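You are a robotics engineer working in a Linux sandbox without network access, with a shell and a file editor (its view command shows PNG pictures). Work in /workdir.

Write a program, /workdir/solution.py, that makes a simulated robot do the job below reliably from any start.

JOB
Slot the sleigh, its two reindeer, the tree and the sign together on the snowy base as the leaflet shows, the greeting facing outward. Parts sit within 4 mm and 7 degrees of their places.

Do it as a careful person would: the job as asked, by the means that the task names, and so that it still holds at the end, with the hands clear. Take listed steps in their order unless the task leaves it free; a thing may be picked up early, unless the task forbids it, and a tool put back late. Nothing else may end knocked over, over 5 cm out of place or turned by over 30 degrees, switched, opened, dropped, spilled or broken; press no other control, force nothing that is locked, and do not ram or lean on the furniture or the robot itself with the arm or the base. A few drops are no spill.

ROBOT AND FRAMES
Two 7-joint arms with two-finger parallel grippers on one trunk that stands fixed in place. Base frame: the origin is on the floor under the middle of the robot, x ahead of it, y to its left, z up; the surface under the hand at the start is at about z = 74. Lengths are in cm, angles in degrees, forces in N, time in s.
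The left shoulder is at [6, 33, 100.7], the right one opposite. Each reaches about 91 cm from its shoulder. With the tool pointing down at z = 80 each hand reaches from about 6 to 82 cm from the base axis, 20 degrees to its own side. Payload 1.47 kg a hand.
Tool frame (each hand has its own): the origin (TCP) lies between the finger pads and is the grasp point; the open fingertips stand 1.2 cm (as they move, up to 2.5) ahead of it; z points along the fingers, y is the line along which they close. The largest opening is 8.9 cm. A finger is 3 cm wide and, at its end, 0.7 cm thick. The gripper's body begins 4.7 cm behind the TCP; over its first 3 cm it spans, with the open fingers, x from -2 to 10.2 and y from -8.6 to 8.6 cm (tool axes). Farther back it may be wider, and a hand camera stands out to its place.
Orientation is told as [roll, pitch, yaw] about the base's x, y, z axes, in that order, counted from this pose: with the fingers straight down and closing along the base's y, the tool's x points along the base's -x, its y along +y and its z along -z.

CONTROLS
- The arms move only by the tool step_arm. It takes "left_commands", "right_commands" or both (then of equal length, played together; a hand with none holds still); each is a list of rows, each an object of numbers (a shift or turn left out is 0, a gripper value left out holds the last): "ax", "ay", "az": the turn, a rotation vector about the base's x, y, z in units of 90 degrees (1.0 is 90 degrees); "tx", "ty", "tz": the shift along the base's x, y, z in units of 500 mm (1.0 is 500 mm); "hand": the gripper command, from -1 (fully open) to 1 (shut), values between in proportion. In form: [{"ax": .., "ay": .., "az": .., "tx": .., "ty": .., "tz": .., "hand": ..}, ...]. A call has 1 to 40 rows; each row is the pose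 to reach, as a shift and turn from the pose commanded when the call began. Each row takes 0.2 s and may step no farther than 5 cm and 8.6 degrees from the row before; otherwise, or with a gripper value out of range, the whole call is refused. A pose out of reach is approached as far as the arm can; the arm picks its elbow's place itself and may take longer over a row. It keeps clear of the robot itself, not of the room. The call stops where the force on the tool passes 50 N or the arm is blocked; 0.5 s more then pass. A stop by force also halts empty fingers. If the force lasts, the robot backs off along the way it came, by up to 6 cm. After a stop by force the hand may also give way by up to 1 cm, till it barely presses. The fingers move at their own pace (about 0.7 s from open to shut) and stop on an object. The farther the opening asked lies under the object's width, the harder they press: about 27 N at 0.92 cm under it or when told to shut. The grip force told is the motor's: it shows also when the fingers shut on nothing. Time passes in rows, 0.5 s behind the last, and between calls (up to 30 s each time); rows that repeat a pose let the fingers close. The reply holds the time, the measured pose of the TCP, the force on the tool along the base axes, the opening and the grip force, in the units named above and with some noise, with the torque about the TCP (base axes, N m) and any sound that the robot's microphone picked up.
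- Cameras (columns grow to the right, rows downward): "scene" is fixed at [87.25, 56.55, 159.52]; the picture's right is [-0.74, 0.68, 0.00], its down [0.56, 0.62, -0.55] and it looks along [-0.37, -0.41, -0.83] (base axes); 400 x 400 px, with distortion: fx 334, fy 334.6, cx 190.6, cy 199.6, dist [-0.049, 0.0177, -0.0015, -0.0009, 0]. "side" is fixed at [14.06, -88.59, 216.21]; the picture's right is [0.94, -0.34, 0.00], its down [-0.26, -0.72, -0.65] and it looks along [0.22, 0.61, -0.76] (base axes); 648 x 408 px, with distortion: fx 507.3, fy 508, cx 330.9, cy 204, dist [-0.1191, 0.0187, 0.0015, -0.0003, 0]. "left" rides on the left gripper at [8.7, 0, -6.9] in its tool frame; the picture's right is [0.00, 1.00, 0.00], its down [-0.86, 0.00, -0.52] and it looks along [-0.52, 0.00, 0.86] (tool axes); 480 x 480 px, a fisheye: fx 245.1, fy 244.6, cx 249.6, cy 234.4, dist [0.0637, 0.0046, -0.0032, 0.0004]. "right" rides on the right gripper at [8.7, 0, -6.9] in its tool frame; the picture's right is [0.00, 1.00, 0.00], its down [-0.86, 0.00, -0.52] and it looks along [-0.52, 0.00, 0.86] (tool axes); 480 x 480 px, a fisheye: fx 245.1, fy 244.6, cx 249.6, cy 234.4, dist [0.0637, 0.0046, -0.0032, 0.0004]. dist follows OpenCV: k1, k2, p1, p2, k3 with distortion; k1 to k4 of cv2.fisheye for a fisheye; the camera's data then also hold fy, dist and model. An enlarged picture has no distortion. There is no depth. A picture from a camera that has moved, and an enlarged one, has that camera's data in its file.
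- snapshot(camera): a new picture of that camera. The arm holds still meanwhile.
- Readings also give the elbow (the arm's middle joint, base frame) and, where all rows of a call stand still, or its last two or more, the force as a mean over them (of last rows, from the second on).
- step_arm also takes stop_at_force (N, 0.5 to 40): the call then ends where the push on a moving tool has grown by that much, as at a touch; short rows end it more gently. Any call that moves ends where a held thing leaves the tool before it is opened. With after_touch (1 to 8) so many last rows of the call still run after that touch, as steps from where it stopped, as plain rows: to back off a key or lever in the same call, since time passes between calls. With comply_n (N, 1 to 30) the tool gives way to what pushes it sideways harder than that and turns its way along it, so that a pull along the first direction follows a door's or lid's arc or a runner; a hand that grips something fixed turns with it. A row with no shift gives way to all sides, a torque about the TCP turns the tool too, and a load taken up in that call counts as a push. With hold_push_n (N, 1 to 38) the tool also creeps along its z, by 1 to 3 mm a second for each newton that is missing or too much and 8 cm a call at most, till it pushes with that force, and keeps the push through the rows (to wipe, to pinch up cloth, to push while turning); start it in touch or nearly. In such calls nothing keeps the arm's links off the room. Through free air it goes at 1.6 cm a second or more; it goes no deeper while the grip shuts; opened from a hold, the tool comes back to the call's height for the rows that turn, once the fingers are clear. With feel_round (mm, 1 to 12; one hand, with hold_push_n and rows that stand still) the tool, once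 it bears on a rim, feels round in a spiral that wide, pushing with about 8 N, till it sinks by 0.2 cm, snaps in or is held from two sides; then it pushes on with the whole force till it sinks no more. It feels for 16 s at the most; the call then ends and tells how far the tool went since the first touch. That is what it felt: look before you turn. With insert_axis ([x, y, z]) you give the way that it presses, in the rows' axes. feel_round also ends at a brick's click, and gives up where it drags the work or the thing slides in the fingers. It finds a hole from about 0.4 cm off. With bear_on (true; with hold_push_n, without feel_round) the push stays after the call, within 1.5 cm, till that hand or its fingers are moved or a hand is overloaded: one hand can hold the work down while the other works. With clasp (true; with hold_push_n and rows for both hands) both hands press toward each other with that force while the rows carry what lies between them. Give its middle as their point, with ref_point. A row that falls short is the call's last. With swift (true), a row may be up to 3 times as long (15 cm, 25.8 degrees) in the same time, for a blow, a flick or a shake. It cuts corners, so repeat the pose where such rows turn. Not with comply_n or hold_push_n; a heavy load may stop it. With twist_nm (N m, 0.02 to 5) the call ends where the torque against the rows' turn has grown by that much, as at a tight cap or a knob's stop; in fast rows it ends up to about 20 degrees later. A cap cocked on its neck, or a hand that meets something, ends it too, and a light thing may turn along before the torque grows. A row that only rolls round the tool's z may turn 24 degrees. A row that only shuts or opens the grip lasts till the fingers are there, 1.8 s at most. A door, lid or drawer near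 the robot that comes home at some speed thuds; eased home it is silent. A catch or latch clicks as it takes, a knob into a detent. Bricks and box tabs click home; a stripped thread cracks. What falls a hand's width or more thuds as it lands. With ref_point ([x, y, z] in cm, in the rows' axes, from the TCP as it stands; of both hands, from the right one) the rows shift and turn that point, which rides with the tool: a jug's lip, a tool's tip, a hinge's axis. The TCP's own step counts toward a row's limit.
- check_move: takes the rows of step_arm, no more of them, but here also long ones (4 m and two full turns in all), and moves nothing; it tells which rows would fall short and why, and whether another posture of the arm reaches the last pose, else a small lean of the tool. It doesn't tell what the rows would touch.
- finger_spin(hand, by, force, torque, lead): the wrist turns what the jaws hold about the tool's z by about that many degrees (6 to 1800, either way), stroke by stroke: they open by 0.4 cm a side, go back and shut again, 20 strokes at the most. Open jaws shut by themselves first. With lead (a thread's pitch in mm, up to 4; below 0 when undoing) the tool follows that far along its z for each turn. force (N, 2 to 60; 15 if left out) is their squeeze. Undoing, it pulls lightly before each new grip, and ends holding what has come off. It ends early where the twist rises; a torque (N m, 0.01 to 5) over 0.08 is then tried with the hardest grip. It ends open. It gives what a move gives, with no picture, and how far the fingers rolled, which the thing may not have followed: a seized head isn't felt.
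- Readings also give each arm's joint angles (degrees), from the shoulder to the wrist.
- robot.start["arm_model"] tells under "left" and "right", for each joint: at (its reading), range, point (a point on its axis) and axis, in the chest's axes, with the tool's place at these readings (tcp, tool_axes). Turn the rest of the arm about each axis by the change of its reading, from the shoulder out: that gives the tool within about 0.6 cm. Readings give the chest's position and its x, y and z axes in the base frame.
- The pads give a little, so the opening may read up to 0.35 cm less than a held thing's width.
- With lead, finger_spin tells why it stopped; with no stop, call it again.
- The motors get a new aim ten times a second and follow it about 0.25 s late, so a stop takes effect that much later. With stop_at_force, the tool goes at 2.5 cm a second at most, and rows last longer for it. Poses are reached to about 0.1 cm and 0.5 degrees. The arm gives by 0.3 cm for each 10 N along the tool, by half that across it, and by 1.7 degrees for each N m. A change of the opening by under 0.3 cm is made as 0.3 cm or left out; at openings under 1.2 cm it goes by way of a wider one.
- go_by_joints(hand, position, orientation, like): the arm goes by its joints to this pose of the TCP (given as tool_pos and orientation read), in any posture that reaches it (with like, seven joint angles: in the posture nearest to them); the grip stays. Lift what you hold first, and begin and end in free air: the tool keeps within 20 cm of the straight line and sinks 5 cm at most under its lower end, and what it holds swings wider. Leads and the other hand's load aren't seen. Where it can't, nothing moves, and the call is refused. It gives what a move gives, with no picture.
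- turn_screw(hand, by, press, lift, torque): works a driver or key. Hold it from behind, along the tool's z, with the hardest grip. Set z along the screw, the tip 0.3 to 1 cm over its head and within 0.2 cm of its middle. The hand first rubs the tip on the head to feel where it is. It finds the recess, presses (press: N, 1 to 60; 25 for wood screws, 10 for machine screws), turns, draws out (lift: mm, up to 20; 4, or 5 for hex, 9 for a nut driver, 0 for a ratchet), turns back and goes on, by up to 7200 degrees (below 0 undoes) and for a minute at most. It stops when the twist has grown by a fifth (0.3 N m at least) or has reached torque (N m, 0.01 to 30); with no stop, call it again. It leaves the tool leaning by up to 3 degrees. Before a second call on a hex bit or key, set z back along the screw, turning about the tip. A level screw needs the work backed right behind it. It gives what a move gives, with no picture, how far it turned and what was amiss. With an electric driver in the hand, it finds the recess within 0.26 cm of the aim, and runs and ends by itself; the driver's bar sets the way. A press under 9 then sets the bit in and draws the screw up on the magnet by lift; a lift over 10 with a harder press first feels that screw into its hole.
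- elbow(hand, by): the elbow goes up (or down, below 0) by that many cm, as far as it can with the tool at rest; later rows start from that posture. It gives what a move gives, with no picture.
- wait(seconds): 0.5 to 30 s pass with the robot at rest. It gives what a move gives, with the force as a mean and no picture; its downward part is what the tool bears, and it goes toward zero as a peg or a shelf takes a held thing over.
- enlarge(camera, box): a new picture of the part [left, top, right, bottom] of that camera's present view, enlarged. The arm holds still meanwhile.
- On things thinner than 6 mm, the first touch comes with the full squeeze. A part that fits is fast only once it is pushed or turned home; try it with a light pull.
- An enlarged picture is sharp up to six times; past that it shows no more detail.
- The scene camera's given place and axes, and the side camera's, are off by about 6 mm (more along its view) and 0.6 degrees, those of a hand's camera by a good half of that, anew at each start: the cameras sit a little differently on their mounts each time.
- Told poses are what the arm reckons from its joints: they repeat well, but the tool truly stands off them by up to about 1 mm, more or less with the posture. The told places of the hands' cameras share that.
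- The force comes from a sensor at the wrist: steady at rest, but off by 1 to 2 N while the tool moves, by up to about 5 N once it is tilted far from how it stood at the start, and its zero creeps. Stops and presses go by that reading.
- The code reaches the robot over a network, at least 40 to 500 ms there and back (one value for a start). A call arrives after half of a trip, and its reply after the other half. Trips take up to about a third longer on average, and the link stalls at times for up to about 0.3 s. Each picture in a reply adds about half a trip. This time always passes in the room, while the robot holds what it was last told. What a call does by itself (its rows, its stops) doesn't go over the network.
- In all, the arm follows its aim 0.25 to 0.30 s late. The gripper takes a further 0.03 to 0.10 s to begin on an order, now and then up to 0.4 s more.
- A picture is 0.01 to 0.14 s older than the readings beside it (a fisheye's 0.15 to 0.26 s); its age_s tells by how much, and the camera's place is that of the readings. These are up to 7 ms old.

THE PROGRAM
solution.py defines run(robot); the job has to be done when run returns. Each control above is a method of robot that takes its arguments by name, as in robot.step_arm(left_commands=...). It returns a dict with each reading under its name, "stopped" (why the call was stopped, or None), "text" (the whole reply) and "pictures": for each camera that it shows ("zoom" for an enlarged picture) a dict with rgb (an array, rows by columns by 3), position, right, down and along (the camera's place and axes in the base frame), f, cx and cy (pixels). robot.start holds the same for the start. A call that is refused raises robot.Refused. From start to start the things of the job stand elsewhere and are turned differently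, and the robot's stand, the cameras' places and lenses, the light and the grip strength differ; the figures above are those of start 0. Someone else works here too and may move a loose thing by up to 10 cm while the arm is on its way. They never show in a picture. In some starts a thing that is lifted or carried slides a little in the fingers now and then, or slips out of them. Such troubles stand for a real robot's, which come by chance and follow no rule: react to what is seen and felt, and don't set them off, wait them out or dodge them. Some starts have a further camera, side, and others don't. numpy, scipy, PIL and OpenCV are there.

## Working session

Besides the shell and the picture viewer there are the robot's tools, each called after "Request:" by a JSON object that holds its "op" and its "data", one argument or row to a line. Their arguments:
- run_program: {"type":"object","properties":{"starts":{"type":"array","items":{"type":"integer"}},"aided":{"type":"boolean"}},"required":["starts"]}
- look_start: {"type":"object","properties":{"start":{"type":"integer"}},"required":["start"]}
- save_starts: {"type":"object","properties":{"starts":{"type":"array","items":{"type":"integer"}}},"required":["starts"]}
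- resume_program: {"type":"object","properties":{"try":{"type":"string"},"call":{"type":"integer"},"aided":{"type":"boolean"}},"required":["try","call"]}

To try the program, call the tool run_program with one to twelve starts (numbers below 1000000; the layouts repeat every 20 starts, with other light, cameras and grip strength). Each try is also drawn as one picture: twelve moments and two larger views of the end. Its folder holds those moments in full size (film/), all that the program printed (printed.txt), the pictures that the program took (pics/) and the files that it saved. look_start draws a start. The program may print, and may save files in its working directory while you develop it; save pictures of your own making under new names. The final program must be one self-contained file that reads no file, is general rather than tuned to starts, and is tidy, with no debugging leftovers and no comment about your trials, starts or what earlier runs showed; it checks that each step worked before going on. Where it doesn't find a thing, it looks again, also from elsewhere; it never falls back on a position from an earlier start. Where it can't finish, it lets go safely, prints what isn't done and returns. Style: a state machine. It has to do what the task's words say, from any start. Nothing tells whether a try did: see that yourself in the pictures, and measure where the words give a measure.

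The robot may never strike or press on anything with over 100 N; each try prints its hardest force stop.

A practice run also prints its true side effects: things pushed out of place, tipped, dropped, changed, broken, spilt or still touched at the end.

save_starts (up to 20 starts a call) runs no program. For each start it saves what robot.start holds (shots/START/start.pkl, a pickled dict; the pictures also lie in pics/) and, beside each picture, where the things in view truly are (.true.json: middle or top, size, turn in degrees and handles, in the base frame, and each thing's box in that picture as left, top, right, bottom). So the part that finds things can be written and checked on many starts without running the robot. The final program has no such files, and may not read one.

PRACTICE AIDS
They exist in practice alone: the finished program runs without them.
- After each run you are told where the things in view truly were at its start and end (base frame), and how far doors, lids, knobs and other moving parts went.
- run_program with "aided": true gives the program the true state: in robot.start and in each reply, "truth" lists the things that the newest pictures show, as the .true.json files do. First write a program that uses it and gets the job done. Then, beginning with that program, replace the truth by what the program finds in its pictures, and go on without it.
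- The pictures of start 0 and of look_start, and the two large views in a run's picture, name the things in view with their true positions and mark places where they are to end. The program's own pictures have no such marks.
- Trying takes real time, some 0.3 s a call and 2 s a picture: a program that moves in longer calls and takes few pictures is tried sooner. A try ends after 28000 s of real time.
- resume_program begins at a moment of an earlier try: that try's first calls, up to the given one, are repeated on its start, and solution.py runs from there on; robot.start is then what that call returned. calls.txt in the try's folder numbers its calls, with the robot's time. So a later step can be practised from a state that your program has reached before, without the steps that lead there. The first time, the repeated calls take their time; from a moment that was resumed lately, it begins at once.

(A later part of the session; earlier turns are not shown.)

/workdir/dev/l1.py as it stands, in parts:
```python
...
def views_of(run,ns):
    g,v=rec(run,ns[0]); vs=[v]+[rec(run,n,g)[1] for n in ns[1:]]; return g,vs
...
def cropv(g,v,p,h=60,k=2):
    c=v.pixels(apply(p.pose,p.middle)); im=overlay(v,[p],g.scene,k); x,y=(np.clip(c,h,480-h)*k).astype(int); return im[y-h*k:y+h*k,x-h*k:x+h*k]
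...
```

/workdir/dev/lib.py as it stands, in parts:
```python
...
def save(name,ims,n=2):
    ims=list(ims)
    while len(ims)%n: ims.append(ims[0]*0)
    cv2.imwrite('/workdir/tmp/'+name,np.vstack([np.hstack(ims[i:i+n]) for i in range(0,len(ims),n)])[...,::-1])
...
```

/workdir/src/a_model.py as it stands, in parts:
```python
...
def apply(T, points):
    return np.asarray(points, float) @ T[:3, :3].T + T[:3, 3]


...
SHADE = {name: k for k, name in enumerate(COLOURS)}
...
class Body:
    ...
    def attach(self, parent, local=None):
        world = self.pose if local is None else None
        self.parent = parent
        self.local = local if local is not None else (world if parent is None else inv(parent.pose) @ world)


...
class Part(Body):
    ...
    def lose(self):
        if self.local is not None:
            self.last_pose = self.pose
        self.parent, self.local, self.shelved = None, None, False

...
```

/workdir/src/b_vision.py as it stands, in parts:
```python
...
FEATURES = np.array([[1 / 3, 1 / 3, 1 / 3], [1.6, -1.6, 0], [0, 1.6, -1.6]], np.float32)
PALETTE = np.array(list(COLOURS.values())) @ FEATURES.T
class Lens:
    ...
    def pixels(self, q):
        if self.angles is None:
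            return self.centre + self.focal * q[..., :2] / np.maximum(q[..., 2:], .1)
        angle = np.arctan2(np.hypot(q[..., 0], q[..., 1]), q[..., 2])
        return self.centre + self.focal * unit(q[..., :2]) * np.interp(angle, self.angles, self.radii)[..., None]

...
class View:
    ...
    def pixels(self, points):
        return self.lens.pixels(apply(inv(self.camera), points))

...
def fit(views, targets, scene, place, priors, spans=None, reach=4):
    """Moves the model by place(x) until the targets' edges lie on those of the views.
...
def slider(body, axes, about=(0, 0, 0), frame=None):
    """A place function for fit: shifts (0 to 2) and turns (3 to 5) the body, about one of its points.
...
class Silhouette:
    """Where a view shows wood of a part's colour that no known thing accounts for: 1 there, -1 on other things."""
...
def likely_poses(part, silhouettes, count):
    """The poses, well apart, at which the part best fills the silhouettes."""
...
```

Request:
{"op": "run_program", "data": {
  "starts": [3,8],
  "aided": true
}}

```text
start 3: the program ran to its end; ended at 1328 s after 677 calls; force stops 2, the hardest at 50 N; side effects: none; picture: runs/019_start3/film.png
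truly, at the start (base frame, cm): snowy base middle [61.8, 0.8, 74.8], turned -44.0 degrees; sleigh wall middle [65.7, 32.5, 80.5], turned -91.0 degrees; seat bearer middle [48.2, 38.1, 76.5], turned -91.0 degrees; sleigh wall middle [70.1, 32.4, 80.5], turned -91.0 degrees; seat bearer middle [48.0, 28.1, 76.5], turned -91.0 degrees; sleigh backrest middle [57.0, 37.9, 78.1], turned -91.0 degrees; sleigh dashboard middle [56.8, 27.9, 77.3], turned -91.0 degrees; sleigh seat middle [48.6, -33.5, 76.3], turned -87.0 degrees; short tree half middle [61.4, 37.8, 79.6], turned -91.0 degrees; tall tree half middle [61.2, 27.8, 80.3], turned -91.0 degrees; tree star middle [52.4, 26.2, 77.2], turned -91.0 degrees; greeting sign middle [52.6, 37.0, 76.8], turned -91.0 degrees; reindeer body middle [64.3, -29.0, 77.9], turned -87.0 degrees; reindeer leg piece middle [55.3, -26.1, 78.2], turned -87.0 degrees; reindeer leg piece middle [55.7, -33.1, 78.2], turned -87.0 degrees; antler piece middle [59.9, -29.9, 77.6], turned -87.0 degrees
truly, at the end (base frame, cm): snowy base middle [61.8, 0.8, 74.8], turned -44.0 degrees; sleigh wall middle [65.7, 32.5, 80.5], turned -91.0 degrees; seat bearer middle [48.2, 38.1, 76.5], turned -91.0 degrees; sleigh wall middle [70.1, 32.4, 80.5], turned -91.0 degrees; seat bearer middle [48.0, 28.1, 76.5], turned -91.0 degrees; sleigh backrest middle [57.0, 37.9, 78.1], turned -91.0 degrees; sleigh dashboard middle [56.8, 27.9, 77.3], turned -91.0 degrees; sleigh seat middle [38.0, -61.8, 74.4], turned 89.0 degrees; short tree half middle [61.4, 37.8, 79.6], turned -91.0 degrees; tall tree half middle [61.2, 27.8, 80.3], turned -91.0 degrees; tree star middle [52.4, 26.2, 77.2], turned -91.0 degrees; greeting sign middle [52.6, 37.0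, 76.8], turned -91.0 degrees; reindeer body middle [41.9, -64.0, 74.1], turned -87.0 degrees; reindeer leg piece middle [38.2, -61.7, 74.1], turned -1.0 degrees; reindeer leg piece middle [55.7, -33.1, 78.2], turned -87.0 degrees; antler piece middle [46.9, -10.7, 74.1], turned 91.0 degrees

start 8: the program ran to its end; ended at 889 s after 432 calls; force stops 0; side effects: sl tree low on the floor; sl tree high on the floor; sl star on the floor; sl bearer0 is still touched; picture: runs/019_start8/film.png
truly, at the start (base frame, cm): snowy base middle [52.2, -3.1, 74.8], turned 163.0 degrees; sleigh wall middle [71.8, 30.9, 80.5], turned -93.0 degrees; seat bearer middle [54.5, 36.8, 76.5], turned -93.0 degrees; sleigh wall middle [76.2, 30.7, 80.5], turned -93.0 degrees; seat bearer middle [54.1, 26.8, 76.5], turned -93.0 degrees; sleigh backrest middle [63.3, 36.4, 78.1], turned -93.0 degrees; sleigh dashboard middle [62.8, 26.4, 77.3], turned -93.0 degrees; sleigh seat middle [42.3, -35.8, 76.3], turned -85.0 degrees; short tree half middle [67.7, 36.2, 79.6], turned -93.0 degrees; tall tree half middle [67.2, 26.2, 80.3], turned -93.0 degrees; tree star middle [58.4, 24.8, 77.2], turned -93.0 degrees; greeting sign middle [58.8, 35.6, 76.8], turned -93.0 degrees; reindeer body middle [57.8, -30.7, 77.9], turned -85.0 degrees; reindeer leg piece middle [48.7, -28.2, 78.2], turned -85.0 degrees; reindeer leg piece middle [49.4, -35.1, 78.2], turned -85.0 degrees; antler piece middle [53.5, -31.7, 77.6], turned -85.0 degrees
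truly, at the end (base frame, cm): snowy base middle [52.2, -3.1, 74.8], turned 163.0 degrees; sleigh wall middle [40.3, 45.8, 74.1], turned 10.0 degrees; seat bearer middle [33.9, 50.3, 98.7], turned 90.0 degrees; sleigh wall middle [76.1, 30.6, 80.5], turned -93.0 degrees; seat bearer middle [54.0, 26.8, 76.5], turned -93.0 degrees; sleigh backrest middle [63.2, 36.4, 78.1], turned -93.0 degrees; sleigh dashboard middle [62.7, 26.5, 77.3], turned -93.0 degrees; sleigh seat middle [42.3, -35.8, 76.3], turned -85.0 degrees; short tree half middle [36.3, 61.5, 0.4], turned -28.0 degrees; tall tree half middle [34.0, 52.3, 2.1], turned -91.0 degrees; tree star middle [36.0, 60.2, 0.1], turned 6.0 degrees; greeting sign middle [39.0, 20.8, 74.1], turned -85.0 degrees; reindeer body middle [57.8, -30.7, 77.9], turned -85.0 degrees; reindeer leg piece middle [48.7, -28.2, 78.2], turned -85.0 degrees; reindeer leg piece middle [49.4, -35.1, 78.2], turned -85.0 degrees; antler piece middle [53.5, -31.7, 77.6], turned -85.0 degrees
```

```bash
cd /workdir; grep -h "RESULT\|NOROOM\|LAID\|CRASH\|TROUBLE" runs/019_start3/log.txt runs/019_start8/log.txt | cut -c8-190 | sed 's/RESULT //; s/pitch /p/; s/ None$//'
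```

```text
LAID leg (array([ 46.32, -10.85,  74.15]), np.float64(0.9999999999996958))
leg A p0 FAIL ang 0 place -0.0 w 5.70 ov 1.45 sl 0.00 l 2.73 1.45 | z -0.00 -0.00 0.41 w 4.64 4.68 4.68 F [-1.0, -0.2, 5.0] 1.1 stopped in row 1 (right hand): the force on
leg A p0 OK ang 0 place -0.0 w 5.70 ov 1.45 sl 0.00 l 2.73 1.45 | z -0.14 -0.14 0.07 w 5.72 5.72 5.72 F [1.4, -0.7, 2.6] 22.6
leg A p0 OK ang 0 place -0.0 w 5.70 ov 1.45 sl 0.00 l 2.73 1.45 | z -0.02 -0.02 0.07 w 5.72 5.72 5.72 F [0.6, -0.2, 2.0] 21.7
leg B p0 OK ang 0 place -0.0 w 5.70 ov 1.45 sl 0.00 l 2.73 1.45 | z -0.01 -0.15 0.06 w 5.72 5.72 5.72 F [-0.5, -0.7, 4.5] 21.6
leg B p0 OK ang 0 place -0.0 w 5.70 ov 1.45 sl 0.00 l 2.73 1.45 | z 0.04 -0.18 0.06 w 5.72 5.68 5.68 F [-1.2, -0.9, 5.0] 21.2
leg B p0 OK ang 0 place -0.0 w 5.70 ov 1.45 sl 0.00 l 2.73 1.45 | z -0.02 -0.16 0.06 w 5.68 5.68 5.68 F [-2.4, -1.3, 7.4] 21.5
leg C p0 OK ang 0 place -0.0 w 5.70 ov 1.45 sl 0.00 l 2.73 1.45 | z 0.03 -0.18 0.07 w 5.72 5.72 5.72 F [-1.6, -1.7, 5.3] 21.1
leg C p0 OK ang 0 place -0.0 w 5.70 ov 1.45 sl 0.00 l 2.73 1.45 | z -0.08 -0.19 0.07 w 5.72 5.72 5.72 F [-0.1, -0.5, 4.5] 23.2
leg C p0 OK ang 0 place -0.0 w 5.70 ov 1.45 sl 0.00 l 2.73 1.45 | z -0.07 -0.20 0.06 w 5.68 5.68 5.68 F [-1.7, -1.4, 5.8] 23.2
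leg B p0 OK ang 90 place -0.2 w 3.06 ov 2.94 sl 0.00 l 2.94 2.94 | z -0.05 -0.05 0.01 w 3.0 3.0 3.0 F [-0.7, -0.9, 2.7] 21.4
leg C p0 OK ang 90 place -0.2 w 3.06 ov 2.94 sl 0.00 l 2.94 2.94 | z 0.00 -0.05 0.04 w 3.0 3.0 3.0 F [0.8, 0.5, 3.9] 20.6
leg B p0 OK ang 0 place 1.5 w 5.70 ov 0.42 sl 0.00 l 1.39 0.42 | z -0.06 -0.16 0.07 w 5.68 5.68 5.68 F [-1.6, -1.5, 6.5] 21.8
leg C p0 OK ang 0 place 1.5 w 5.70 ov 0.42 sl 0.00 l 1.39 0.42 | z -0.01 -0.19 0.04 w 5.72 5.72 5.72 F [0.3, -0.2, 4.6] 21.0
leg B p20 OK ang 90 place -0.2 w 3.06 ov 2.94 sl 0.00 l 2.94 2.94 | z -0.06 -0.07 0.05 w 3.0 3.0 3.0 F [-0.6, 0.1, 2.4] 21.2
leg C p20 OK ang 90 place -0.2 w 3.06 ov 2.94 sl 0.00 l 2.94 2.94 | z 0.01 -0.08 -0.01 w 3.0 3.0 3.0 F [-2.0, -0.1, 4.8] 20.8
leg B p35 OK ang 90 place -0.2 w 3.06 ov 2.94 sl 0.00 l 2.94 2.94 | z -0.05 -0.05 0.03 w 3.0 3.0 3.0 F [-0.8, -0.9, 1.9] 20.5
leg C p35 OK ang 90 place -0.2 w 3.06 ov 2.94 sl 0.00 l 2.94 2.94 | z 0.01 -0.06 0.01 w 3.0 3.0 3.0 F [-0.8, 0.6, 5.9] 21.2
LAID body (array([ 46.57, -11.13,  74.15]), np.float64(-0.9999999999980196))
body B p0 OK ang 0 place -1.4 w 2.43 ov 2.91 sl 0.00 l 2.94 2.91 | z -0.02 -0.04 0.02 w 2.4 2.4 2.4 F [-0.4, -0.4, 1.8] 21.1
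body C p0 OK ang 0 place -1.4 w 2.43 ov 2.91 sl 0.00 l 2.94 2.91 | z 0.02 -0.02 0.04 w 2.4 2.4 2.4 F [0.6, 0.5, 2.6] 20.6
body B p0 OK ang 69 place 0.0 w 7.11 ov 0.30 sl 0.00 l 0.30 0.66 | z -0.06 -0.21 0.11 w 7.04 7.04 7.04 F [-1.6, 0.5, 7.4] 21.3
body C p0 OK ang 69 place 0.0 w 7.11 ov 0.30 sl 0.00 l 0.30 0.66 | z -0.02 -0.29 0.09 w 7.04 7.04 7.04 F [-1.4, -0.4, 5.6] 19.6
body B p0 OK ang 72 place -1.3 w 7.09 ov 0.30 sl 0.00 l 0.30 0.68 | z -0.05 -0.26 0.08 w 7.08 7.08 7.08 F [-1.5, 0.0, 7.9] 21.1
body C p0 OK ang 72 place -1.3 w 7.09 ov 0.30 sl 0.00 l 0.30 0.68 | z -0.06 -0.31 0.10 w 7.08 7.08 7.08 F [-0.6, -0.5, 4.6] 22.0
body B p0 OK ang 90 place -2.5 w 6.04 ov 0.54 sl 0.02 l 0.55 0.60 | z -0.09 -0.16 0.09 w 5.96 5.96 5.96 F [-1.1, -1.1, 5.7] 19.9
body C p0 OK ang 90 place -2.5 w 6.04 ov 0.54 sl 0.02 l 0.55 0.60 | z -0.02 -0.18 0.08 w 5.96 5.96 5.96 F [-0.1, 0.4, 4.0] 20.9
body B p0 OK ang 0 place 0.3 w 5.20 ov -0.17 sl 0.00 l 2.75 0.04 | z -0.02 -0.12 0.04 w 5.2 5.2 5.2 F [-1.3, -0.9, 4.9] 22.9
body C p0 FAIL ang 0 place 0.3 w 5.20 ov -0.17 sl 0.00 l 2.75 0.04 | z -0.01 -0.17 0.19 w 4.24 4.2 4.2 F [-1.6, -1.2, 5.1] 0.8
body B p0 OK ang 84 place 3.2 w 3.17 ov 0.33 sl 0.00 l 0.35 0.47 | z -0.04 -0.04 0.01 w 3.2 3.2 3.2 F [-0.8, -0.5, 2.8] 21.0
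body C p0 OK ang 84 place 3.2 w 3.17 ov 0.33 sl 0.00 l 0.35 0.47 | z -0.02 -0.07 0.02 w 3.2 3.2 3.2 F [-0.4, -0.1, 3.1] 21.5
body B p20 OK ang 0 place -1.4 w 2.43 ov 2.91 sl 0.00 l 2.94 2.91 | z -0.04 -0.04 0.01 w 2.4 2.4 2.4 F [-1.0, -0.6, 1.9] 20.4
body C p20 OK ang 0 place -1.4 w 2.43 ov 2.91 sl 0.00 l 2.94 2.91 | z -0.01 -0.05 0.01 w 2.4 2.4 2.4 F [-1.4, -1.0, 4.8] 20.1
body B p20 FAIL ang 69 place 0.0 w 7.11 ov 0.30 sl 0.00 l 0.30 0.66 | z -0.09 -0.25 0.25 w 6.08 6.08 6.08 F [-1.0, -1.1, 1.8] 0.2 stopped in row 1 (right hand): the held t
body C p20 FAIL ang 69 place 0.0 w 7.11 ov 0.30 sl 0.00 l 0.30 0.66 | z -0.01 -0.28 0.31 w 6.16 6.16 6.16 F [-1.0, -1.1, -0.2] 0.1 stopped in row 3 (right hand): the held 
body B p35 OK ang 0 place -1.4 w 2.43 ov 2.91 sl 0.00 l 2.94 2.91 | z -0.03 -0.04 -0.00 w 2.4 2.4 2.4 F [-0.7, -0.5, 1.2] 20.5
body C p35 OK ang 0 place -1.4 w 2.43 ov 2.91 sl 0.00 l 2.94 2.91 | z -0.01 -0.02 -0.02 w 2.4 2.4 2.4 F [-0.1, -1.0, 4.3] 20.3
LAID antlers False
CRASH Traceback (most recent call last):
LAID seat (array([ 47.23, -10.89,  74.15]), np.float64(0.9999999999966316))
seat B p0 OK ang 0 place -0.0 w 4.60 ov 2.95 sl 0.00 l 2.95 2.95 | z 0.09 0.11 0.34 w 4.56 4.56 4.56 F [-0.3, 0.3, 4.4] 21.2
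seat C p0 OK ang 0 place -0.0 w 4.60 ov 2.95 sl 0.00 l 2.95 2.95 | z 0.14 0.13 0.34 w 4.56 4.56 4.56 F [-0.1, -0.7, 0.2] 20.0 stopped in row 2 (right hand): the force on t
seat B p0 OK ang 90 place -0.0 w 5.60 ov 2.95 sl 0.00 l 2.95 2.95 | z 0.02 -0.16 0.07 w 5.6 5.6 5.6 F [-1.1, -0.7, 4.7] 22.2
seat C p0 OK ang 90 place -0.0 w 5.60 ov 2.95 sl 0.00 l 2.95 2.95 | z -0.02 -0.18 0.08 w 5.6 5.6 5.6 F [1.2, -1.2, 3.5] 21.1
seat B p20 OK ang 90 place -0.0 w 5.60 ov 2.95 sl 0.00 l 2.95 2.95 | z -0.12 -0.16 0.04 w 5.6 5.6 5.6 F [-1.1, -1.2, 5.3] 21.7
seat C p20 OK ang 90 place -0.0 w 5.60 ov 2.95 sl 0.00 l 2.95 2.95 | z -0.04 -0.17 0.05 w 5.6 5.6 5.6 F [0.2, 0.5, 2.8] 22.7
LAID short tree (array([39.8 , 21.12, 74.15]), np.float64(-0.999999999999891))
short tree B p0 OK ang 90 place 0.3 w 5.36 ov 0.07 sl 0.00 l 0.07 0.07 | z -0.05 -0.12 0.10 w 5.4 5.4 5.4 F [-1.1, -0.8, 4.5] 24.7
short tree C p0 OK ang 90 place 0.3 w 5.36 ov 0.07 sl 0.00 l 0.07 0.07 | z -0.03 -0.13 0.08 w 5.4 5.4 5.4 F [-0.7, -0.7, 5.3] 25.5
short tree B p0 OK ang 66 place -0.9 w 6.40 ov 0.02 sl 0.00 l 0.02 0.38 | z -0.04 -0.21 0.11 w 6.4 6.4 6.4 F [-1.6, 0.8, 7.4] 25.6
short tree C p0 OK ang 66 place -0.9 w 6.40 ov 0.02 sl 0.00 l 0.02 0.38 | z 0.01 -0.20 0.10 w 6.4 6.4 6.4 F [-1.3, 0.4, 5.3] 24.2
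short tree B p0 OK ang 114 place -0.9 w 6.40 ov 0.02 sl 0.00 l 0.38 0.02 | z -0.07 -0.17 0.09 w 6.4 6.4 6.4 F [-1.2, 0.0, 6.4] 25.5
short tree C p0 OK ang 114 place -0.9 w 6.40 ov 0.02 sl 0.00 l 0.38 0.02 | z -0.01 -0.18 0.12 w 6.4 6.4 6.4 F [-0.7, -0.4, 4.0] 24.5
short tree B p0 FAIL ang 90 place -4.7 w 1.80 ov 1.05 sl 0.00 l 1.05 1.05 | z 0.01 0.02 0.04 w 1.8 0.84 0.84 F [0.0, 0.4, 0.9] 24.9
short tree C p0 OK ang 90 place -4.7 w 1.80 ov 1.05 sl 0.00 l 1.05 1.05 | z 0.02 0.01 0.03 w 1.8 1.8 1.8 F [-0.4, -0.6, 4.8] 28.0
short tree B p0 OK ang 90 place -1.2 w 6.60 ov 0.02 sl 0.00 l 0.02 0.02 | z -0.02 -0.18 0.11 w 6.6 6.6 6.6 F [-1.8, -0.3, 7.7] 22.6
short tree C p0 OK ang 90 place -1.2 w 6.60 ov 0.02 sl 0.00 l 0.02 0.02 | z -0.01 -0.19 0.11 w 6.6 6.6 6.6 F [-0.9, -0.7, 5.1] 22.9
short tree B p0 FAIL ang 63 place -2.3 w 6.37 ov 0.02 sl 0.00 l 0.02 0.68 | z -0.05 -0.22 0.27 w 5.32 5.52 5.52 F [-0.4, 1.5, 11.3] 0.0
short tree C p0 FAIL ang 63 place -2.3 w 6.37 ov 0.02 sl 0.00 l 0.02 0.68 | z -0.03 -0.24 0.33 w 5.16 5.4 5.4 F [0.2, -0.1, 1.1] 4.8 stopped in row 5 (left hand): the held
short tree B p0 FAIL ang 117 place -2.3 w 6.37 ov 0.02 sl 0.00 l 0.68 0.02 | z -0.01 -0.18 0.27 w 5.44 5.44 5.44 F [0.5, 0.3, 0.3] 0.1 stopped in row 1 (left hand): the he
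short tree C p0 FAIL ang 117 place -2.3 w 6.37 ov 0.02 sl 0.00 l 0.68 0.02 | z -0.06 -0.19 0.30 w 5.2 5.2 5.2 F [0.4, -0.8, 2.5] 1.9
short tree B p20 FAIL ang 90 place 0.3 w 5.36 ov 0.07 sl 0.00 l 0.07 0.07 | z -0.08 -0.13 0.18 w 4.4 4.4 4.4 F [0.1, -0.3, 7.4] 0.7
short tree C p20 FAIL ang 90 place 0.3 w 5.36 ov 0.07 sl 0.00 l 0.07 0.07 | z -0.06 -0.14 0.20 w 4.4 4.4 4.4 F [0.4, 0.3, 0.1] 0.0 stopped in row 2 (left hand): the held t
CRASH Traceback (most recent call last):
LAID star (array([40.28, 21.06, 74.15]), np.float64(-0.9999999999354585))
NOROOM star [90.   -0.06  3.8 ]
NOROOM star [90.   -0.06  3.8 ]
NOROOM star [0.   0.1  3.62]
NOROOM star [0.   0.1  3.62]
NOROOM star [72.   -0.1   3.63]
NOROOM star [72.   -0.1   3.63]
NOROOM star [108.    -0.1    3.63]
NOROOM star [108.    -0.1    3.63]
LAID sign (array([40.59, 21.17, 74.38]), np.float64(-0.9852650633458334))
NOROOM sign [0.  0.  2.9]
NOROOM sign [0.  0.  2.9]
NOROOM sign [ 0.  -1.5  2.9]
NOROOM sign [ 0.  -1.5  2.9]
NOROOM sign [ 0.   -4.25  2.  ]
NOROOM sign [ 0.   -4.25  2.  ]
sign B p20 FAIL ang 0 place 0.0 w 2.90 ov 2.95 sl 0.00 l 2.95 2.95 | z 0.13 0.13 0.13 w 1.92 1.92 1.92 F [-0.1, -0.1, 0.0] 0.1
sign C p20 FAIL ang 0 place 0.0 w 2.90 ov 2.95 sl 0.00 l 2.95 2.95 | z 0.09 0.07 0.04 w 1.92 1.88 1.88 F [1.5, 0.3, 2.9] 0.4
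LAID wall (array([39.98, 21.19, 74.44]), np.float64(-0.9980008493200343))
NOROOM wall [ 0.   -0.06  5.1 ]
NOROOM wall [ 0.   -0.06  5.1 ]
NOROOM wall [168.    -2.52   7.34]
NOROOM wall [168.    -2.52   7.34]
NOROOM wall [18.    5.5   6.76]
NOROOM wall [18.    5.5   6.76]
NOROOM wall [42.    6.06  7.  ]
NOROOM wall [42.    6.06  7.  ]
NOROOM wall [21.    7.49  6.75]
NOROOM wall [21.    7.49  6.75]
wall B p20 OK ang 0 place -0.1 w 5.10 ov 2.91 sl 0.00 l 2.95 2.94 | z -0.02 -0.10 0.06 w 5.08 5.08 5.08 F [1.4, -0.4, 2.8] 23.8
wall C p20 OK ang 0 place -0.1 w 5.10 ov 2.91 sl 0.00 l 2.95 2.94 | z -0.03 -0.14 0.05 w 5.08 5.08 5.08 F [1.4, -0.6, 3.8] 24.0
CRASH Traceback (most recent call last):
CRASH Traceback (most recent call last):
```

```bash
cd /workdir; export PYTHONDONTWRITEBYTECODE=1; grep -A8 CRASH runs/019_start8/log.txt | grep -v "^ *[0-9]" | cut -c1-160 | head -24; n=$(grep -n "SEEK ('antlers" runs/019_start3/log.txt | head -1 | cut -d: -f1); sed -n "$n,$((n+24))p" runs/019_start3/log.txt | grep fit | cut -c1-190;  sed -n '/^class Silhouette/,$p' src/b_vision.py
```

```text
  File "solution.py", line 2431, in run
    arm = lay(j, part); C = cands(part.name)
  File "solution.py", line 2379, in lay
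    arm.travel(raised(T, 4)); arm.move(T, pace=1); part.lose(); withdraw(arm, 7)
    ~~~~~~~~~~^^^^^^^^^^^^^^
  File "solution.py", line 1065, in travel
    self.fly(T, opening)
    ~~~~~~~~^^^^^^^^^^^^
--
  File "solution.py", line 2436, in run
    dump(j, arm, part)
    ~~~~^^^^^^^^^^^^^^
  File "solution.py", line 2423, in dump
    arm.travel(at_height(shifted(arm.pose, (0, 0, 0)), 92)); arm.travel(tool_at((38, arm.sign * 62, 92), -90 * arm.sign)); arm.grip(8); part.lose()
                                                             ~~~~~~~~~~^^^^^^^^^^^^^^^^^^^^^^^^^^^^^^^^^^^^^^^^^^^^^^^^^^
  File "solution.py", line 1065, in travel
    self.fly(T, opening)
--
  File "solution.py", line 2431, in run
    arm = lay(j, part); C = cands(part.name)
  File "solution.py", line 2379, in lay
    arm.travel(raised(T, 4)); arm.move(T, pace=1); part.lose(); withdraw(arm, 7)
    ~~~~~~~~~~^^^^^^^^^^^^^^
  File "solution.py", line 1065, in travel
 972.1    fit knocked_off [62, 63, 64, 65] base x [-0.01 -0.01] sp [0.01 0.  ] share 0.99 1435 sup [0.91 1.  ]
 972.1    fit locate [62, 63, 64, 65] antlers x [ 0.1   0.04  0.05  1.04  1.68 -1.15] sp [0.17 0.28 0.08 5.01 1.82 4.76] share 0.64 87 sup [0.72 0.69 0.61 0.74 0.6  0.49]
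 972.1    fit locate [62, 63, 64, 65] antlers x [ 0.01  0.02  0.    3.58  0.15 -2.27] sp [0.18 0.26 0.13 4.78 1.85 4.25] share 0.56 89 sup [0.65 0.59 0.5  0.7  0.41 0.33]
 972.1    fit locate [62, 63, 64, 65] antlers x [-0.15 -0.06 -0.18  0.23 -0.44 -1.13] sp [0.14 0.29 0.1  5.34 3.04 5.54] share 0.19 105 sup [0.19 0.2  0.19 0.12 0.13 0.3 ]
 972.1    fit locate [62, 63, 64, 65] antlers x [-0.01  0.03  0.02  0.05  1.09 -0.5 ] sp [0.1  0.29 0.03 5.25 1.5  5.49] share 0.44 99 sup [0.35 0.38 0.57 0.39 0.42 0.59]
 972.1    fit locate [62, 63, 64, 65] antlers x [ 0.   -0.04 -0.08  4.95 -0.73 -2.61] sp [0.13 0.27 0.16 4.22 2.02 4.8 ] share 0.37 104 sup [0.36 0.34 0.43 0.22 0.31 0.42]
 972.1    fit locate [62, 63, 64, 65] antlers x [-0.26  0.09 -0.27  1.71  1.1   0.8 ] sp [0.09 0.28 0.16 5.78 2.65 5.71] share 0.26 91 sup [0.28 0.24 0.22 0.23 0.2  0.18]
 972.1    fit locate [62, 63, 64, 65] antlers x [ 0.08  0.06 -1.08 -0.04 -0.73  2.24] sp [0.12 0.04 0.11 1.45 2.3  0.57] share 0.25 300 sup [0.37 0.4  0.47 0.27 0.48 0.5 ]
 972.1    fit locate [62, 63, 64, 65] antlers x [ 0.4  0.  -0.6  0.  10.   0. ] sp [0.4 0.3 0.4 6.  6.  6. ] share 0.00 0 sup [0. 0. 0. 0. 0. 0.]
 995.4    fit knocked_off [66, 67, 68, 69] base x [-0.01  0.04] sp [0.01 0.01] share 1.00 532 sup [1. 1.]
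 995.4    fit locate [66, 67, 68, 69] antlers x [ 0.04  0.02  0.04 -4.52  1.39 -0.47] sp [0.16 0.25 0.18 3.35 1.57 2.83] share 0.65 92 sup [0.72 0.63 0.57 0.6  0.69 0.58]
 995.4    fit locate [66, 67, 68, 69] antlers x [-0.06 -0.08  0.19 -1.84  3.9  -5.69] sp [0.12 0.26 0.18 3.45 1.73 3.53] share 0.60 98 sup [0.63 0.58 0.54 0.74 0.57 0.46]
 995.4    fit locate [66, 67, 68, 69] antlers x [0.11 0.02 0.05 4.06 6.43 3.52] sp [0.1  0.26 0.2  3.99 1.6  4.33] share 0.47 72 sup [0.42 0.54 0.58 0.65 0.55 0.5 ]
class Silhouette:
    """Where a view shows wood of a part's colour that no known thing accounts for: 1 there, -1 on other things."""

    def __init__(self, view, part, scene):
        self.view, self.eye = view, view.camera[:3, 3]
        size = view.image.shape[1::-1]
        bodies = [body for body in scene if body is not part] + view.hands
        pixels = np.dstack(np.meshgrid(*(np.arange(.5, n, 2) for n in size)))
        depth, owner = (a.reshape(pixels.shape[:2]) for a in view.cast(pixels.reshape(-1, 2), bodies)[::2])
        self.depth = cv2.resize(depth.astype(np.float32), size, interpolation=cv2.INTER_NEAREST)
        taken = np.isin(owner, [k for k, body in enumerate(bodies) if isinstance(body, Part) or body in view.hands])
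        taken = cv2.dilate(cv2.resize(taken.astype(np.uint8), size), np.ones((5, 5))) > 0
        wanted = PALETTE[part.plate.face]
        chroma, way = view.image[..., 1:] / (view.image[..., :1] + .04), unit(wanted[1:])
        strength = (chroma @ way - .5 * abs(chroma @ [way[1], -way[0]])) * wanted[0] / np.linalg.norm(wanted[1:])
        if part.plate.face == SHADE['tan']:
            strength += 28 * view.glare * (view.image[..., 2] - .012).clip(0, .045)
        evidence = np.clip((strength - .38) * 6, -1, 1)
        self.evidence = np.where(taken, np.minimum(evidence, 0), evidence).astype(np.float32)
        count, _, stats, middles = cv2.connectedComponentsWithStats((self.evidence > .2).astype(np.uint8))
        largest = 1.5 * np.linalg.norm(part.plate.hi - part.plate.lo) * view.lens.focal[0] / (self.eye[2] - 80)
        blobs = [k for k in range(1, count) if stats[k, 4] > 25 and stats[k, 2:4].max() < largest]
        blobs = sorted(blobs, key=lambda k: -stats[k, 4])[:8]
        self.rays = view.lens.rays(middles[blobs].reshape(-1, 2)) @ view.camera[:3, :3].T

    def shows(self, points):
        """The evidence at these points, which is 0 where they are hidden."""
        pixels = self.view.pixels(points).astype(np.float32)
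        evidence, depth = (cv2.remap(layer, pixels, None, cv2.INTER_LINEAR) for layer in (self.evidence, self.depth))
        return np.where(depth > np.linalg.norm(points - self.eye, axis=-1) - .5, evidence, 0)


def crossings(silhouettes):
    """The points over the table where the rays to blobs in two views meet."""
    points = []
    for one, two in itertools.combinations(silhouettes, 2):
        for a, b in itertools.product(one.rays, two.rays):
            s, t = np.linalg.lstsq(np.c_[a, -b], two.eye - one.eye, rcond=None)[0]
            p, q = one.eye + s * a, two.eye + t * b
            if np.linalg.norm(p - q) < 1.5 and TABLE_Z - 1 < p[2] < TABLE_Z + 14:
                points.append((p + q) / 2)
    return np.array(points)


class Stencil:
    """Points on a part's face and just beside it, to try poses against silhouettes."""

    def __init__(self, part):
        plate = part.plate
        points = plate.grid(.1, .5)
        inside = plate.covers(points[:, :2])
        close = np.any([plate.covers(points[:, :2] + step) for step in oblong(0, 0, .7, .7)], 0)
        chance = np.random.default_rng(0)
        self.face, self.halo = (apply(plate.frame, chance.choice(points[chosen], 120)) for chosen in (inside, close & ~inside))
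        self.middle, self.normal = self.face.mean(0), part.normal

    def score(self, silhouettes, turns, middles, every=1):
        """How well the part, so turned and with its middle there, fills the silhouettes and no more."""
        points = np.vstack([self.face[::every], self.halo[::every]]) - self.middle
        points, normals, total = np.einsum('nij,pj->npi', turns, points) + middles[:, None], turns @ self.normal, 0
        for silhouette in silhouettes:
            facing = (unit(silhouette.eye - middles) * normals).sum(1)
            face, halo = np.split(silhouette.shows(points + (np.sign(facing)[:, None] * normals * PLY / 2)[:, None]), 2, 1)
            total = total + abs(facing) * (face.mean(1) - halo.clip(0).mean(1))
        return total


def likely_poses(part, silhouettes, count):
    """The poses, well apart, at which the part best fills the silhouettes."""
    stencil, centres, chance = Stencil(part), crossings(silhouettes), np.random.default_rng(1)
    if not len(centres):
        return []
    tries = 24000
    tips = chance.normal(size=(tries, 3)) * [1, 1, 0] * chance.choice([.1, .4, 1], (tries, 1))
    tips += np.pi * chance.integers(2, size=(tries, 1)) * [1, 0, 0]
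    turns = Rotation.from_rotvec(chance.uniform(-np.pi, np.pi, (tries, 1)) * [0, 0, 1])
    turns = (turns * Rotation.from_rotvec(tips) * Rotation.from_rotvec(chance.uniform(-np.pi, np.pi, (tries, 1)) * [0, 0, 1]))
    turns = turns.as_matrix() @ part.plate.frame[:3, :3].T
    offsets = (chance.choice(stencil.face, tries) - stencil.middle) * chance.choice([0, 0, .3, .7], (tries, 1))
    middles = chance.choice(centres, tries) + np.einsum('nij,nj->ni', turns, offsets)
    scores = stencil.score(silhouettes, turns, middles, 3)
    for kept, scale in zip((300, 300, 300, 120, 120, 60, 60, 60, 30, 30, 30, 30), np.geomspace(1, .1, 12)):
        best = np.argsort(-scores)[:kept]
        noise = chance.normal(size=(kept, 24, 6)) * scale * [.45, .45, .45, .2, .2, .2] * (np.arange(24) > 0)[:, None]
        turns = Rotation.from_rotvec(noise[..., 3:].reshape(-1, 3)).as_matrix() @ np.repeat(turns[best], 24, 0)
        middles = (middles[best, None] + noise[..., :3]).reshape(-1, 3)
        scores = stencil.score(silhouettes, turns, middles, 1 if kept < 100 else 2)
        winners = scores.reshape(kept, 24).argmax(1) + 24 * np.arange(kept)
        turns, middles, scores = turns[winners], middles[winners], scores[winners]
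    poses = []
    for k in np.argsort(-scores):
        T = pose(middles[k] - turns[k] @ stencil.middle)
        T[:3, :3] = turns[k]
        if all(abs(apply(T, stencil.face) - apply(other, stencil.face)).max() > .6 for _, other in poses):
            poses.append((scores[k], T))
    return poses[:count]
```

```bash
cd /workdir/dev; export PYTHONDONTWRITEBYTECODE=1; sed -n 32,186p ../src/b_vision.py; cat > q3.py <<'E'
from l1 import *
g,vs=views_of('019_start3',range(62,66)); p=g.parts[13]; p.lose(); 
sil=[Silhouette(v,p,g.scene) for v in vs]; L=likely_poses(p,sil,6); ims=[]
for sc,T in L: print(sc,apply(T,p.middle),T[2,:3]@p.normal)
p.attach(None,L[0][1]); m=fit(vs,[p],g.scene,slider(p,range(6),p.middle),(.4,.3,.4,6,6,6),None,5)
for v in vs: ims.append(cropv(g,v,p,45,4))
for v,s in zip(vs,sil):
    c=v.pixels(p.centre); x,y=np.clip(c,45,435).astype(int); ims.append(cv2.resize(np.dstack([(s.evidence[y-45:y+45,x-45:x+45]*127+127).astype(np.uint8)]*3),None,fx=4,fy=4))
save('s.png',ims,4)
E
python q3.py
```

```text
class View:
    """A picture of a hand's camera, as white-balanced brightness and two colour differences."""

    def __init__(self, picture, arm, tool, hands):
        self.arm, self.hands, self.lens = arm, hands, Lens(picture)
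        left, _, right = np.linalg.svd(np.c_[picture['right'], picture['down'], picture['along']])
        self.told = np.eye(4)
        self.told[:3, :3] = left @ right
        self.told[:3, 3] = tool[:3, 3] + left @ right @ CAMERA_MOUNT[:3, :3].T @ CAMERA_MOUNT[:3, 3]
        rgb = cv2.GaussianBlur(picture['rgb'].astype(np.float32) / 255, (0, 0), .8)
        some = rgb[::4, ::4].reshape(-1, 3)
        grey = some[(np.ptp(some, axis=1) < .25 * some.max(1)) & (some.min(1) > .15) & (some.max(1) < .97)]
        if len(grey) > 300:
            tint = np.median(grey / grey.mean(1, keepdims=True), 0)
            rgb = rgb / tint
        self.glare = cv2.GaussianBlur((picture['rgb'][..., 0] > 248).astype(np.float32), (0, 0), 1.2).clip(0, .5)
        gain = .7 / np.clip(np.percentile(some.mean(1), 85), .4, 1)
        self.image = (gain * rgb) @ FEATURES.T

    @property
    def camera(self):
        return self.told @ self.arm.mount_error

    def pixels(self, points):
        return self.lens.pixels(apply(inv(self.camera), points))

    def contains(self, pixels, margin=5):
        size = np.array(self.image.shape[1::-1])
        inside = ((pixels > margin) & (pixels < size - 1 - margin)).all(-1)
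        if self.lens.angles is not None:
            inside &= np.linalg.norm(pixels - size / 2, axis=-1) < .56 * size[0]
        return inside

    def sample(self, pixels):
        grid = pixels.astype(np.float32)
        return cv2.remap(self.image, grid[..., 0], grid[..., 1], cv2.INTER_LINEAR, borderMode=cv2.BORDER_REPLICATE)

    def cast(self, pixels, bodies):
        """What each pixel ought to show: its distance, its colour and the index of its body."""
        camera = self.camera
        rays = camera[:3, :3] @ self.lens.rays(pixels).T
        depth = np.full(len(pixels), 1e3)
        colour, owner = np.tile(PALETTE[SHADE['table']], (len(pixels), 1)), np.full(len(pixels), -1)
        for k, body in enumerate(bodies):
            face, side = body.lighting
            for solid in body.solids:
                M = inv(body.pose @ solid.frame)
                origin, ways = apply(M, camera[:3, 3]), M[:3, :3] @ rays + 1e-12
                a, b = (solid.lo - origin)[:, None] / ways, (solid.hi - origin)[:, None] / ways
                near = np.minimum(a, b)
                enter, leave = near.max(0), np.maximum(a, b).min(0)
                hit = np.flatnonzero((enter < leave) & (enter > 0) & (enter < depth))
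                where, on_face = enter[hit], near[2, hit] == enter[hit]
                if solid.mask is not None and len(hit):
                    steps = np.linspace(where + 1e-4, leave[hit] - 1e-4, 16).T
                    inside = solid.covers(origin[:2] + steps[..., None] * ways.T[hit, None, :2])
                    first = inside.argmax(1)
                    where = steps[np.arange(len(hit)), first]
                    keep = inside.any(1) & (where < depth[hit])
                    hit, where, on_face = hit[keep], where[keep], (on_face & (first == 0))[keep]
                depth[hit], owner[hit] = where, k
                colour[hit] = np.where(on_face[:, None], face * PALETTE[solid.face], side * PALETTE[solid.side])
        return depth, colour, owner


class Edges:
    """The rim points of some bodies that a view ought to show, and the colour step at each."""

    def __init__(self, view, targets, scene):
        self.view, self.targets = view, targets
        shapes = [body.solids for body in targets]
        bodies = list(targets) + [body for body in scene + view.hands if not any(body.solids is s for s in shapes)]
        self.owner = np.concatenate([np.full(len(body.rim), k) for k, body in enumerate(targets)])
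        self.local = np.vstack([body.rim for body in targets])
        points = self.points()
        tangents = np.vstack([body.tangents @ body.pose[:3, :3].T for body in targets])
        self.pixels = view.pixels(points)
        along = view.pixels(points + .01 * tangents) - self.pixels
        self.normals = unit(along)[:, ::-1] * [1, -1]
        distance = np.linalg.norm(points - view.camera[:3, 3], axis=1)
        end_on = np.linalg.norm(along, axis=1) * distance < .002 * view.lens.focal[0]
        ahead = view.contains(self.pixels) & ~end_on & (apply(inv(view.camera), points)[:, 2] > 1)
        ahead = np.flatnonzero(ahead)[::1 + ahead.sum() // 2500]
        self.keep(ahead)
        distance = distance[ahead]
        probes = self.pixels + np.array([-2.5, -.8, .8, 2.5])[:, None, None] * self.normals
        depth, colour, owner = (a.reshape(4, len(ahead), *a.shape[1:]) for a in view.cast(probes.reshape(-1, 2), bodies))
        gap = depth[1:3] - distance
        own = ((owner[1:3] == self.owner) & (abs(gap) < .8)).any(0) & (gap.max(0) > -.12) & (gap.min(0) > -.8)
        sharp, wide = colour[2] - colour[1], (colour[2] + colour[3] - colour[0] - colour[1]) / 2
        self.steps = unit(wide)
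        self.keep(own & (np.linalg.norm(wide, axis=1) > .15) & ((unit(sharp) * self.steps).sum(1) > .6))

    def __len__(self):
        return len(self.owner)

    def keep(self, chosen):
        for name in ('owner', 'local', 'pixels', 'normals', 'steps'):
            if hasattr(self, name):
                setattr(self, name, getattr(self, name)[chosen])

    def points(self):
        poses = np.array([body.pose for body in self.targets])[self.owner]
        return np.einsum('nij,nj->ni', poses[:, :3, :3], self.local) + poses[:, :3, 3]

    def shifts(self):
        """How far, in pixels, each point now lies across its edge from where it was traced."""
        return ((self.view.pixels(self.points()) - self.pixels) * self.normals).sum(1)

    def responses(self, reach):
        """How well the picture shows each point's colour step, from -reach to reach pixels across."""
        across = np.arange(-reach - 1, reach + 2)[None, :, None]
        line = self.view.sample(self.pixels[:, None] + across * self.normals[:, None])
        step = line[:, 2:] - line[:, :-2]
        along = np.einsum('nsk,nk->ns', step, self.steps)
        aside = np.sqrt(np.maximum((step ** 2).sum(2) - along ** 2, 0))
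        return along - .25 * aside

    def measure(self, reach):
        """The offset of each point's edge in the picture, and whether there is one."""
        response = self.responses(reach + 1)
        before, mid, after = response[:, :-2], response[:, 1:-1], response[:, 2:]
        offsets = np.arange(-reach, reach + 1)
        merit = np.where((mid >= before) & (mid > after), mid, 0) / (1 + (offsets / reach) ** 2)
        rows, best = np.arange(len(self)), merit.argmax(1)
        a, b, c = before[rows, best], mid[rows, best], after[rows, best]
        found = merit[rows, best] > .018
        return offsets[best] + np.where(found, (a - c) / np.minimum(2 * (a - 2 * b + c), -1e-6), 0), found


class Match:
    """How a fit came out: its parameters, their uncertainty, and the share of edges that agree.

    support tells for each parameter that share among the edges which depend on it.
    """

    def __init__(self, x, spread, traces, place):
        self.x, self.spread = x, spread
        self.good, self.owners, self.support = np.zeros(0, bool), [], np.zeros(len(x))
        if traces:
            offsets, found = measure_all(traces, 3)
            self.good = found & (abs(offsets) < 1.5)
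            self.owners = [edges.targets[k] for edges in traces for k in edges.owner]
            weights = shift_slopes(traces, place, x) ** 2
            self.support = self.good @ weights / (weights.sum(0) + 1e-9)

    def hits(self, body):
        return self.good if body is None else self.good[[owner is body for owner in self.owners]]

    def count(self, body=None):
        return len(self.hits(body))

    def share(self, body=None):
        return self.hits(body).sum() / max(self.count(body), 1)

0.4186042765269854 [ 42.545 -63.149  74.128] 0.7282705157197634
0.38738526789085925 [ 42.541 -61.516  74.861] 0.715887688231713
0.3873019220925501 [ 42.433 -62.054  75.039] -0.48968794459982
0.3817961459182955 [ 42.524 -60.66   75.568] 0.5204240827747334
0.37650299714902546 [ 42.415 -61.622  75.056] -0.6789116797198517
0.37613570496009485 [ 42.346 -61.345  75.268] -0.02438006153943121
```

View /workdir/tmp/s.png

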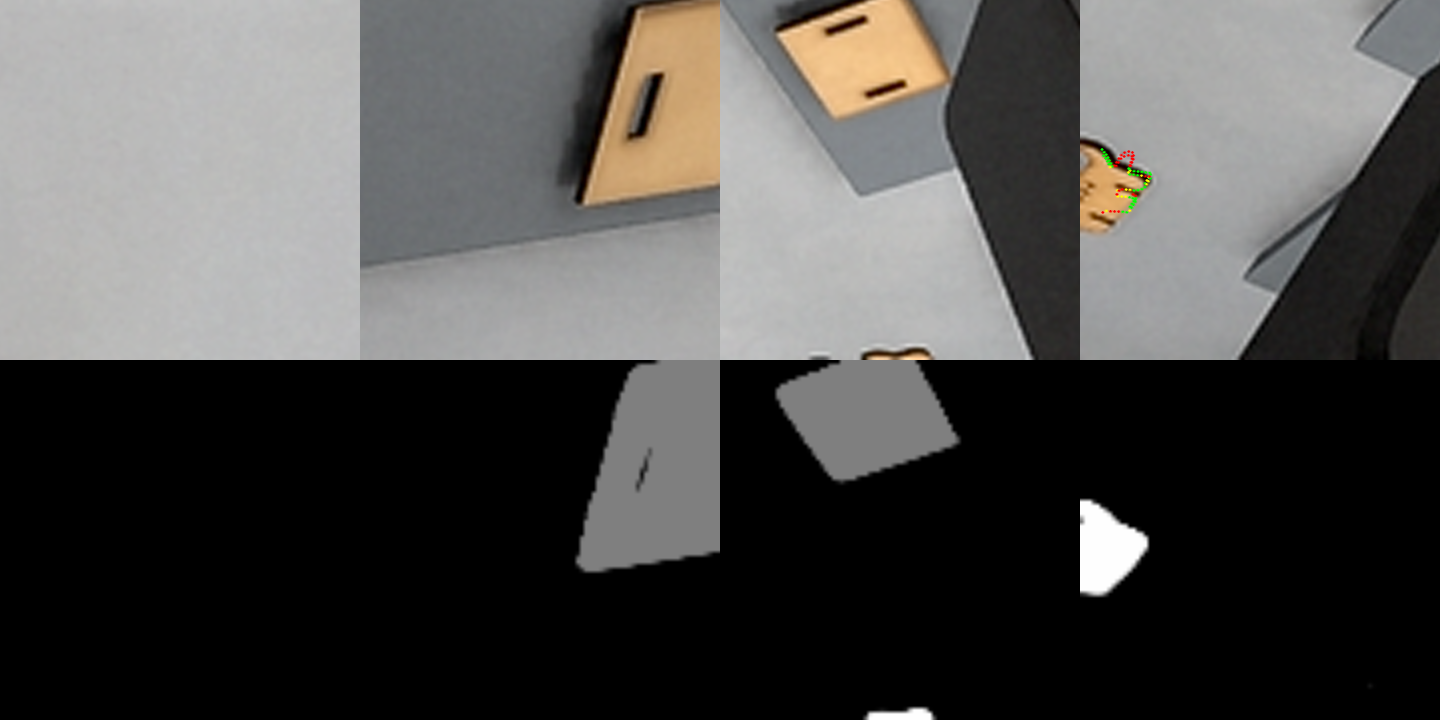

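```bash
cd /workdir/dev; export PYTHONDONTWRITEBYTECODE=1; cat > q3.py <<'E'
from l1 import *
g,vs=views_of('019_start3',range(62,66)); p=g.parts[13]; p.lose(); 
sil=[Silhouette(v,p,g.scene) for v in vs]; ims=[]; C=np.array([46.9,-10.7,74.3])
for v in vs:
    x,y=np.clip(v.pixels(C),45,435).astype(int); ims.append(cv2.resize(v.rgb[y-45:y+45,x-45:x+45],None,fx=4,fy=4,interpolation=cv2.INTER_CUBIC))
    r=v.rgb[y-25:y+25,x-25:x+25].reshape(-1,3).astype(int); f=v.image[y-25:y+25,x-25:x+25].reshape(-1,3); k=np.argsort(-f[:,0])[:60]; print(r[k].mean(0),f[k].mean(0),np.median(f,0)); k=np.argsort(-f[:,1])[:60]; print('  ',r[k].mean(0),f[k].mean(0))
for v,s in zip(vs,sil):
    x,y=np.clip(v.pixels(C),45,435).astype(int); ims.append(cv2.resize(np.dstack([(s.evidence[y-45:y+45,x-45:x+45]*127+127).astype(np.uint8)]*3),None,fx=4,fy=4))
save('s.png',ims,4); print(PALETTE[SHADE['tan']],PALETTE[SHADE['amber']],PALETTE[SHADE['table']],FEATURES)
E
python q3.py
```

```text
[241.483 238.967 214.333] [0.928 0.014 0.148] [0.596 0.016 0.023]
   [229.967 207.85  169.533] [0.768 0.126 0.221]
[221.933 219.733 195.767] [0.758 0.004 0.124] [0.481 0.006 0.01 ]
   [212.333 193.    158.883] [0.633 0.091 0.171]
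[254.883 249.5   211.533] [0.715 0.015 0.166] [0.43  0.004 0.004]
   [247.317 218.75  175.483] [0.61  0.115 0.183]
[236.767 233.217 204.833] [0.836 0.013 0.153] [0.533 0.012 0.01 ]
   [223.4  201.95 164.8 ] [0.668 0.105 0.19 ]
[0.493 0.192 0.224] [0.287 0.368 0.288] [ 0.68 -0.   -0.  ] [[ 0.333  0.333  0.333]
 [ 1.6   -1.6    0.   ]
 [ 0.     1.6   -1.6  ]]
```

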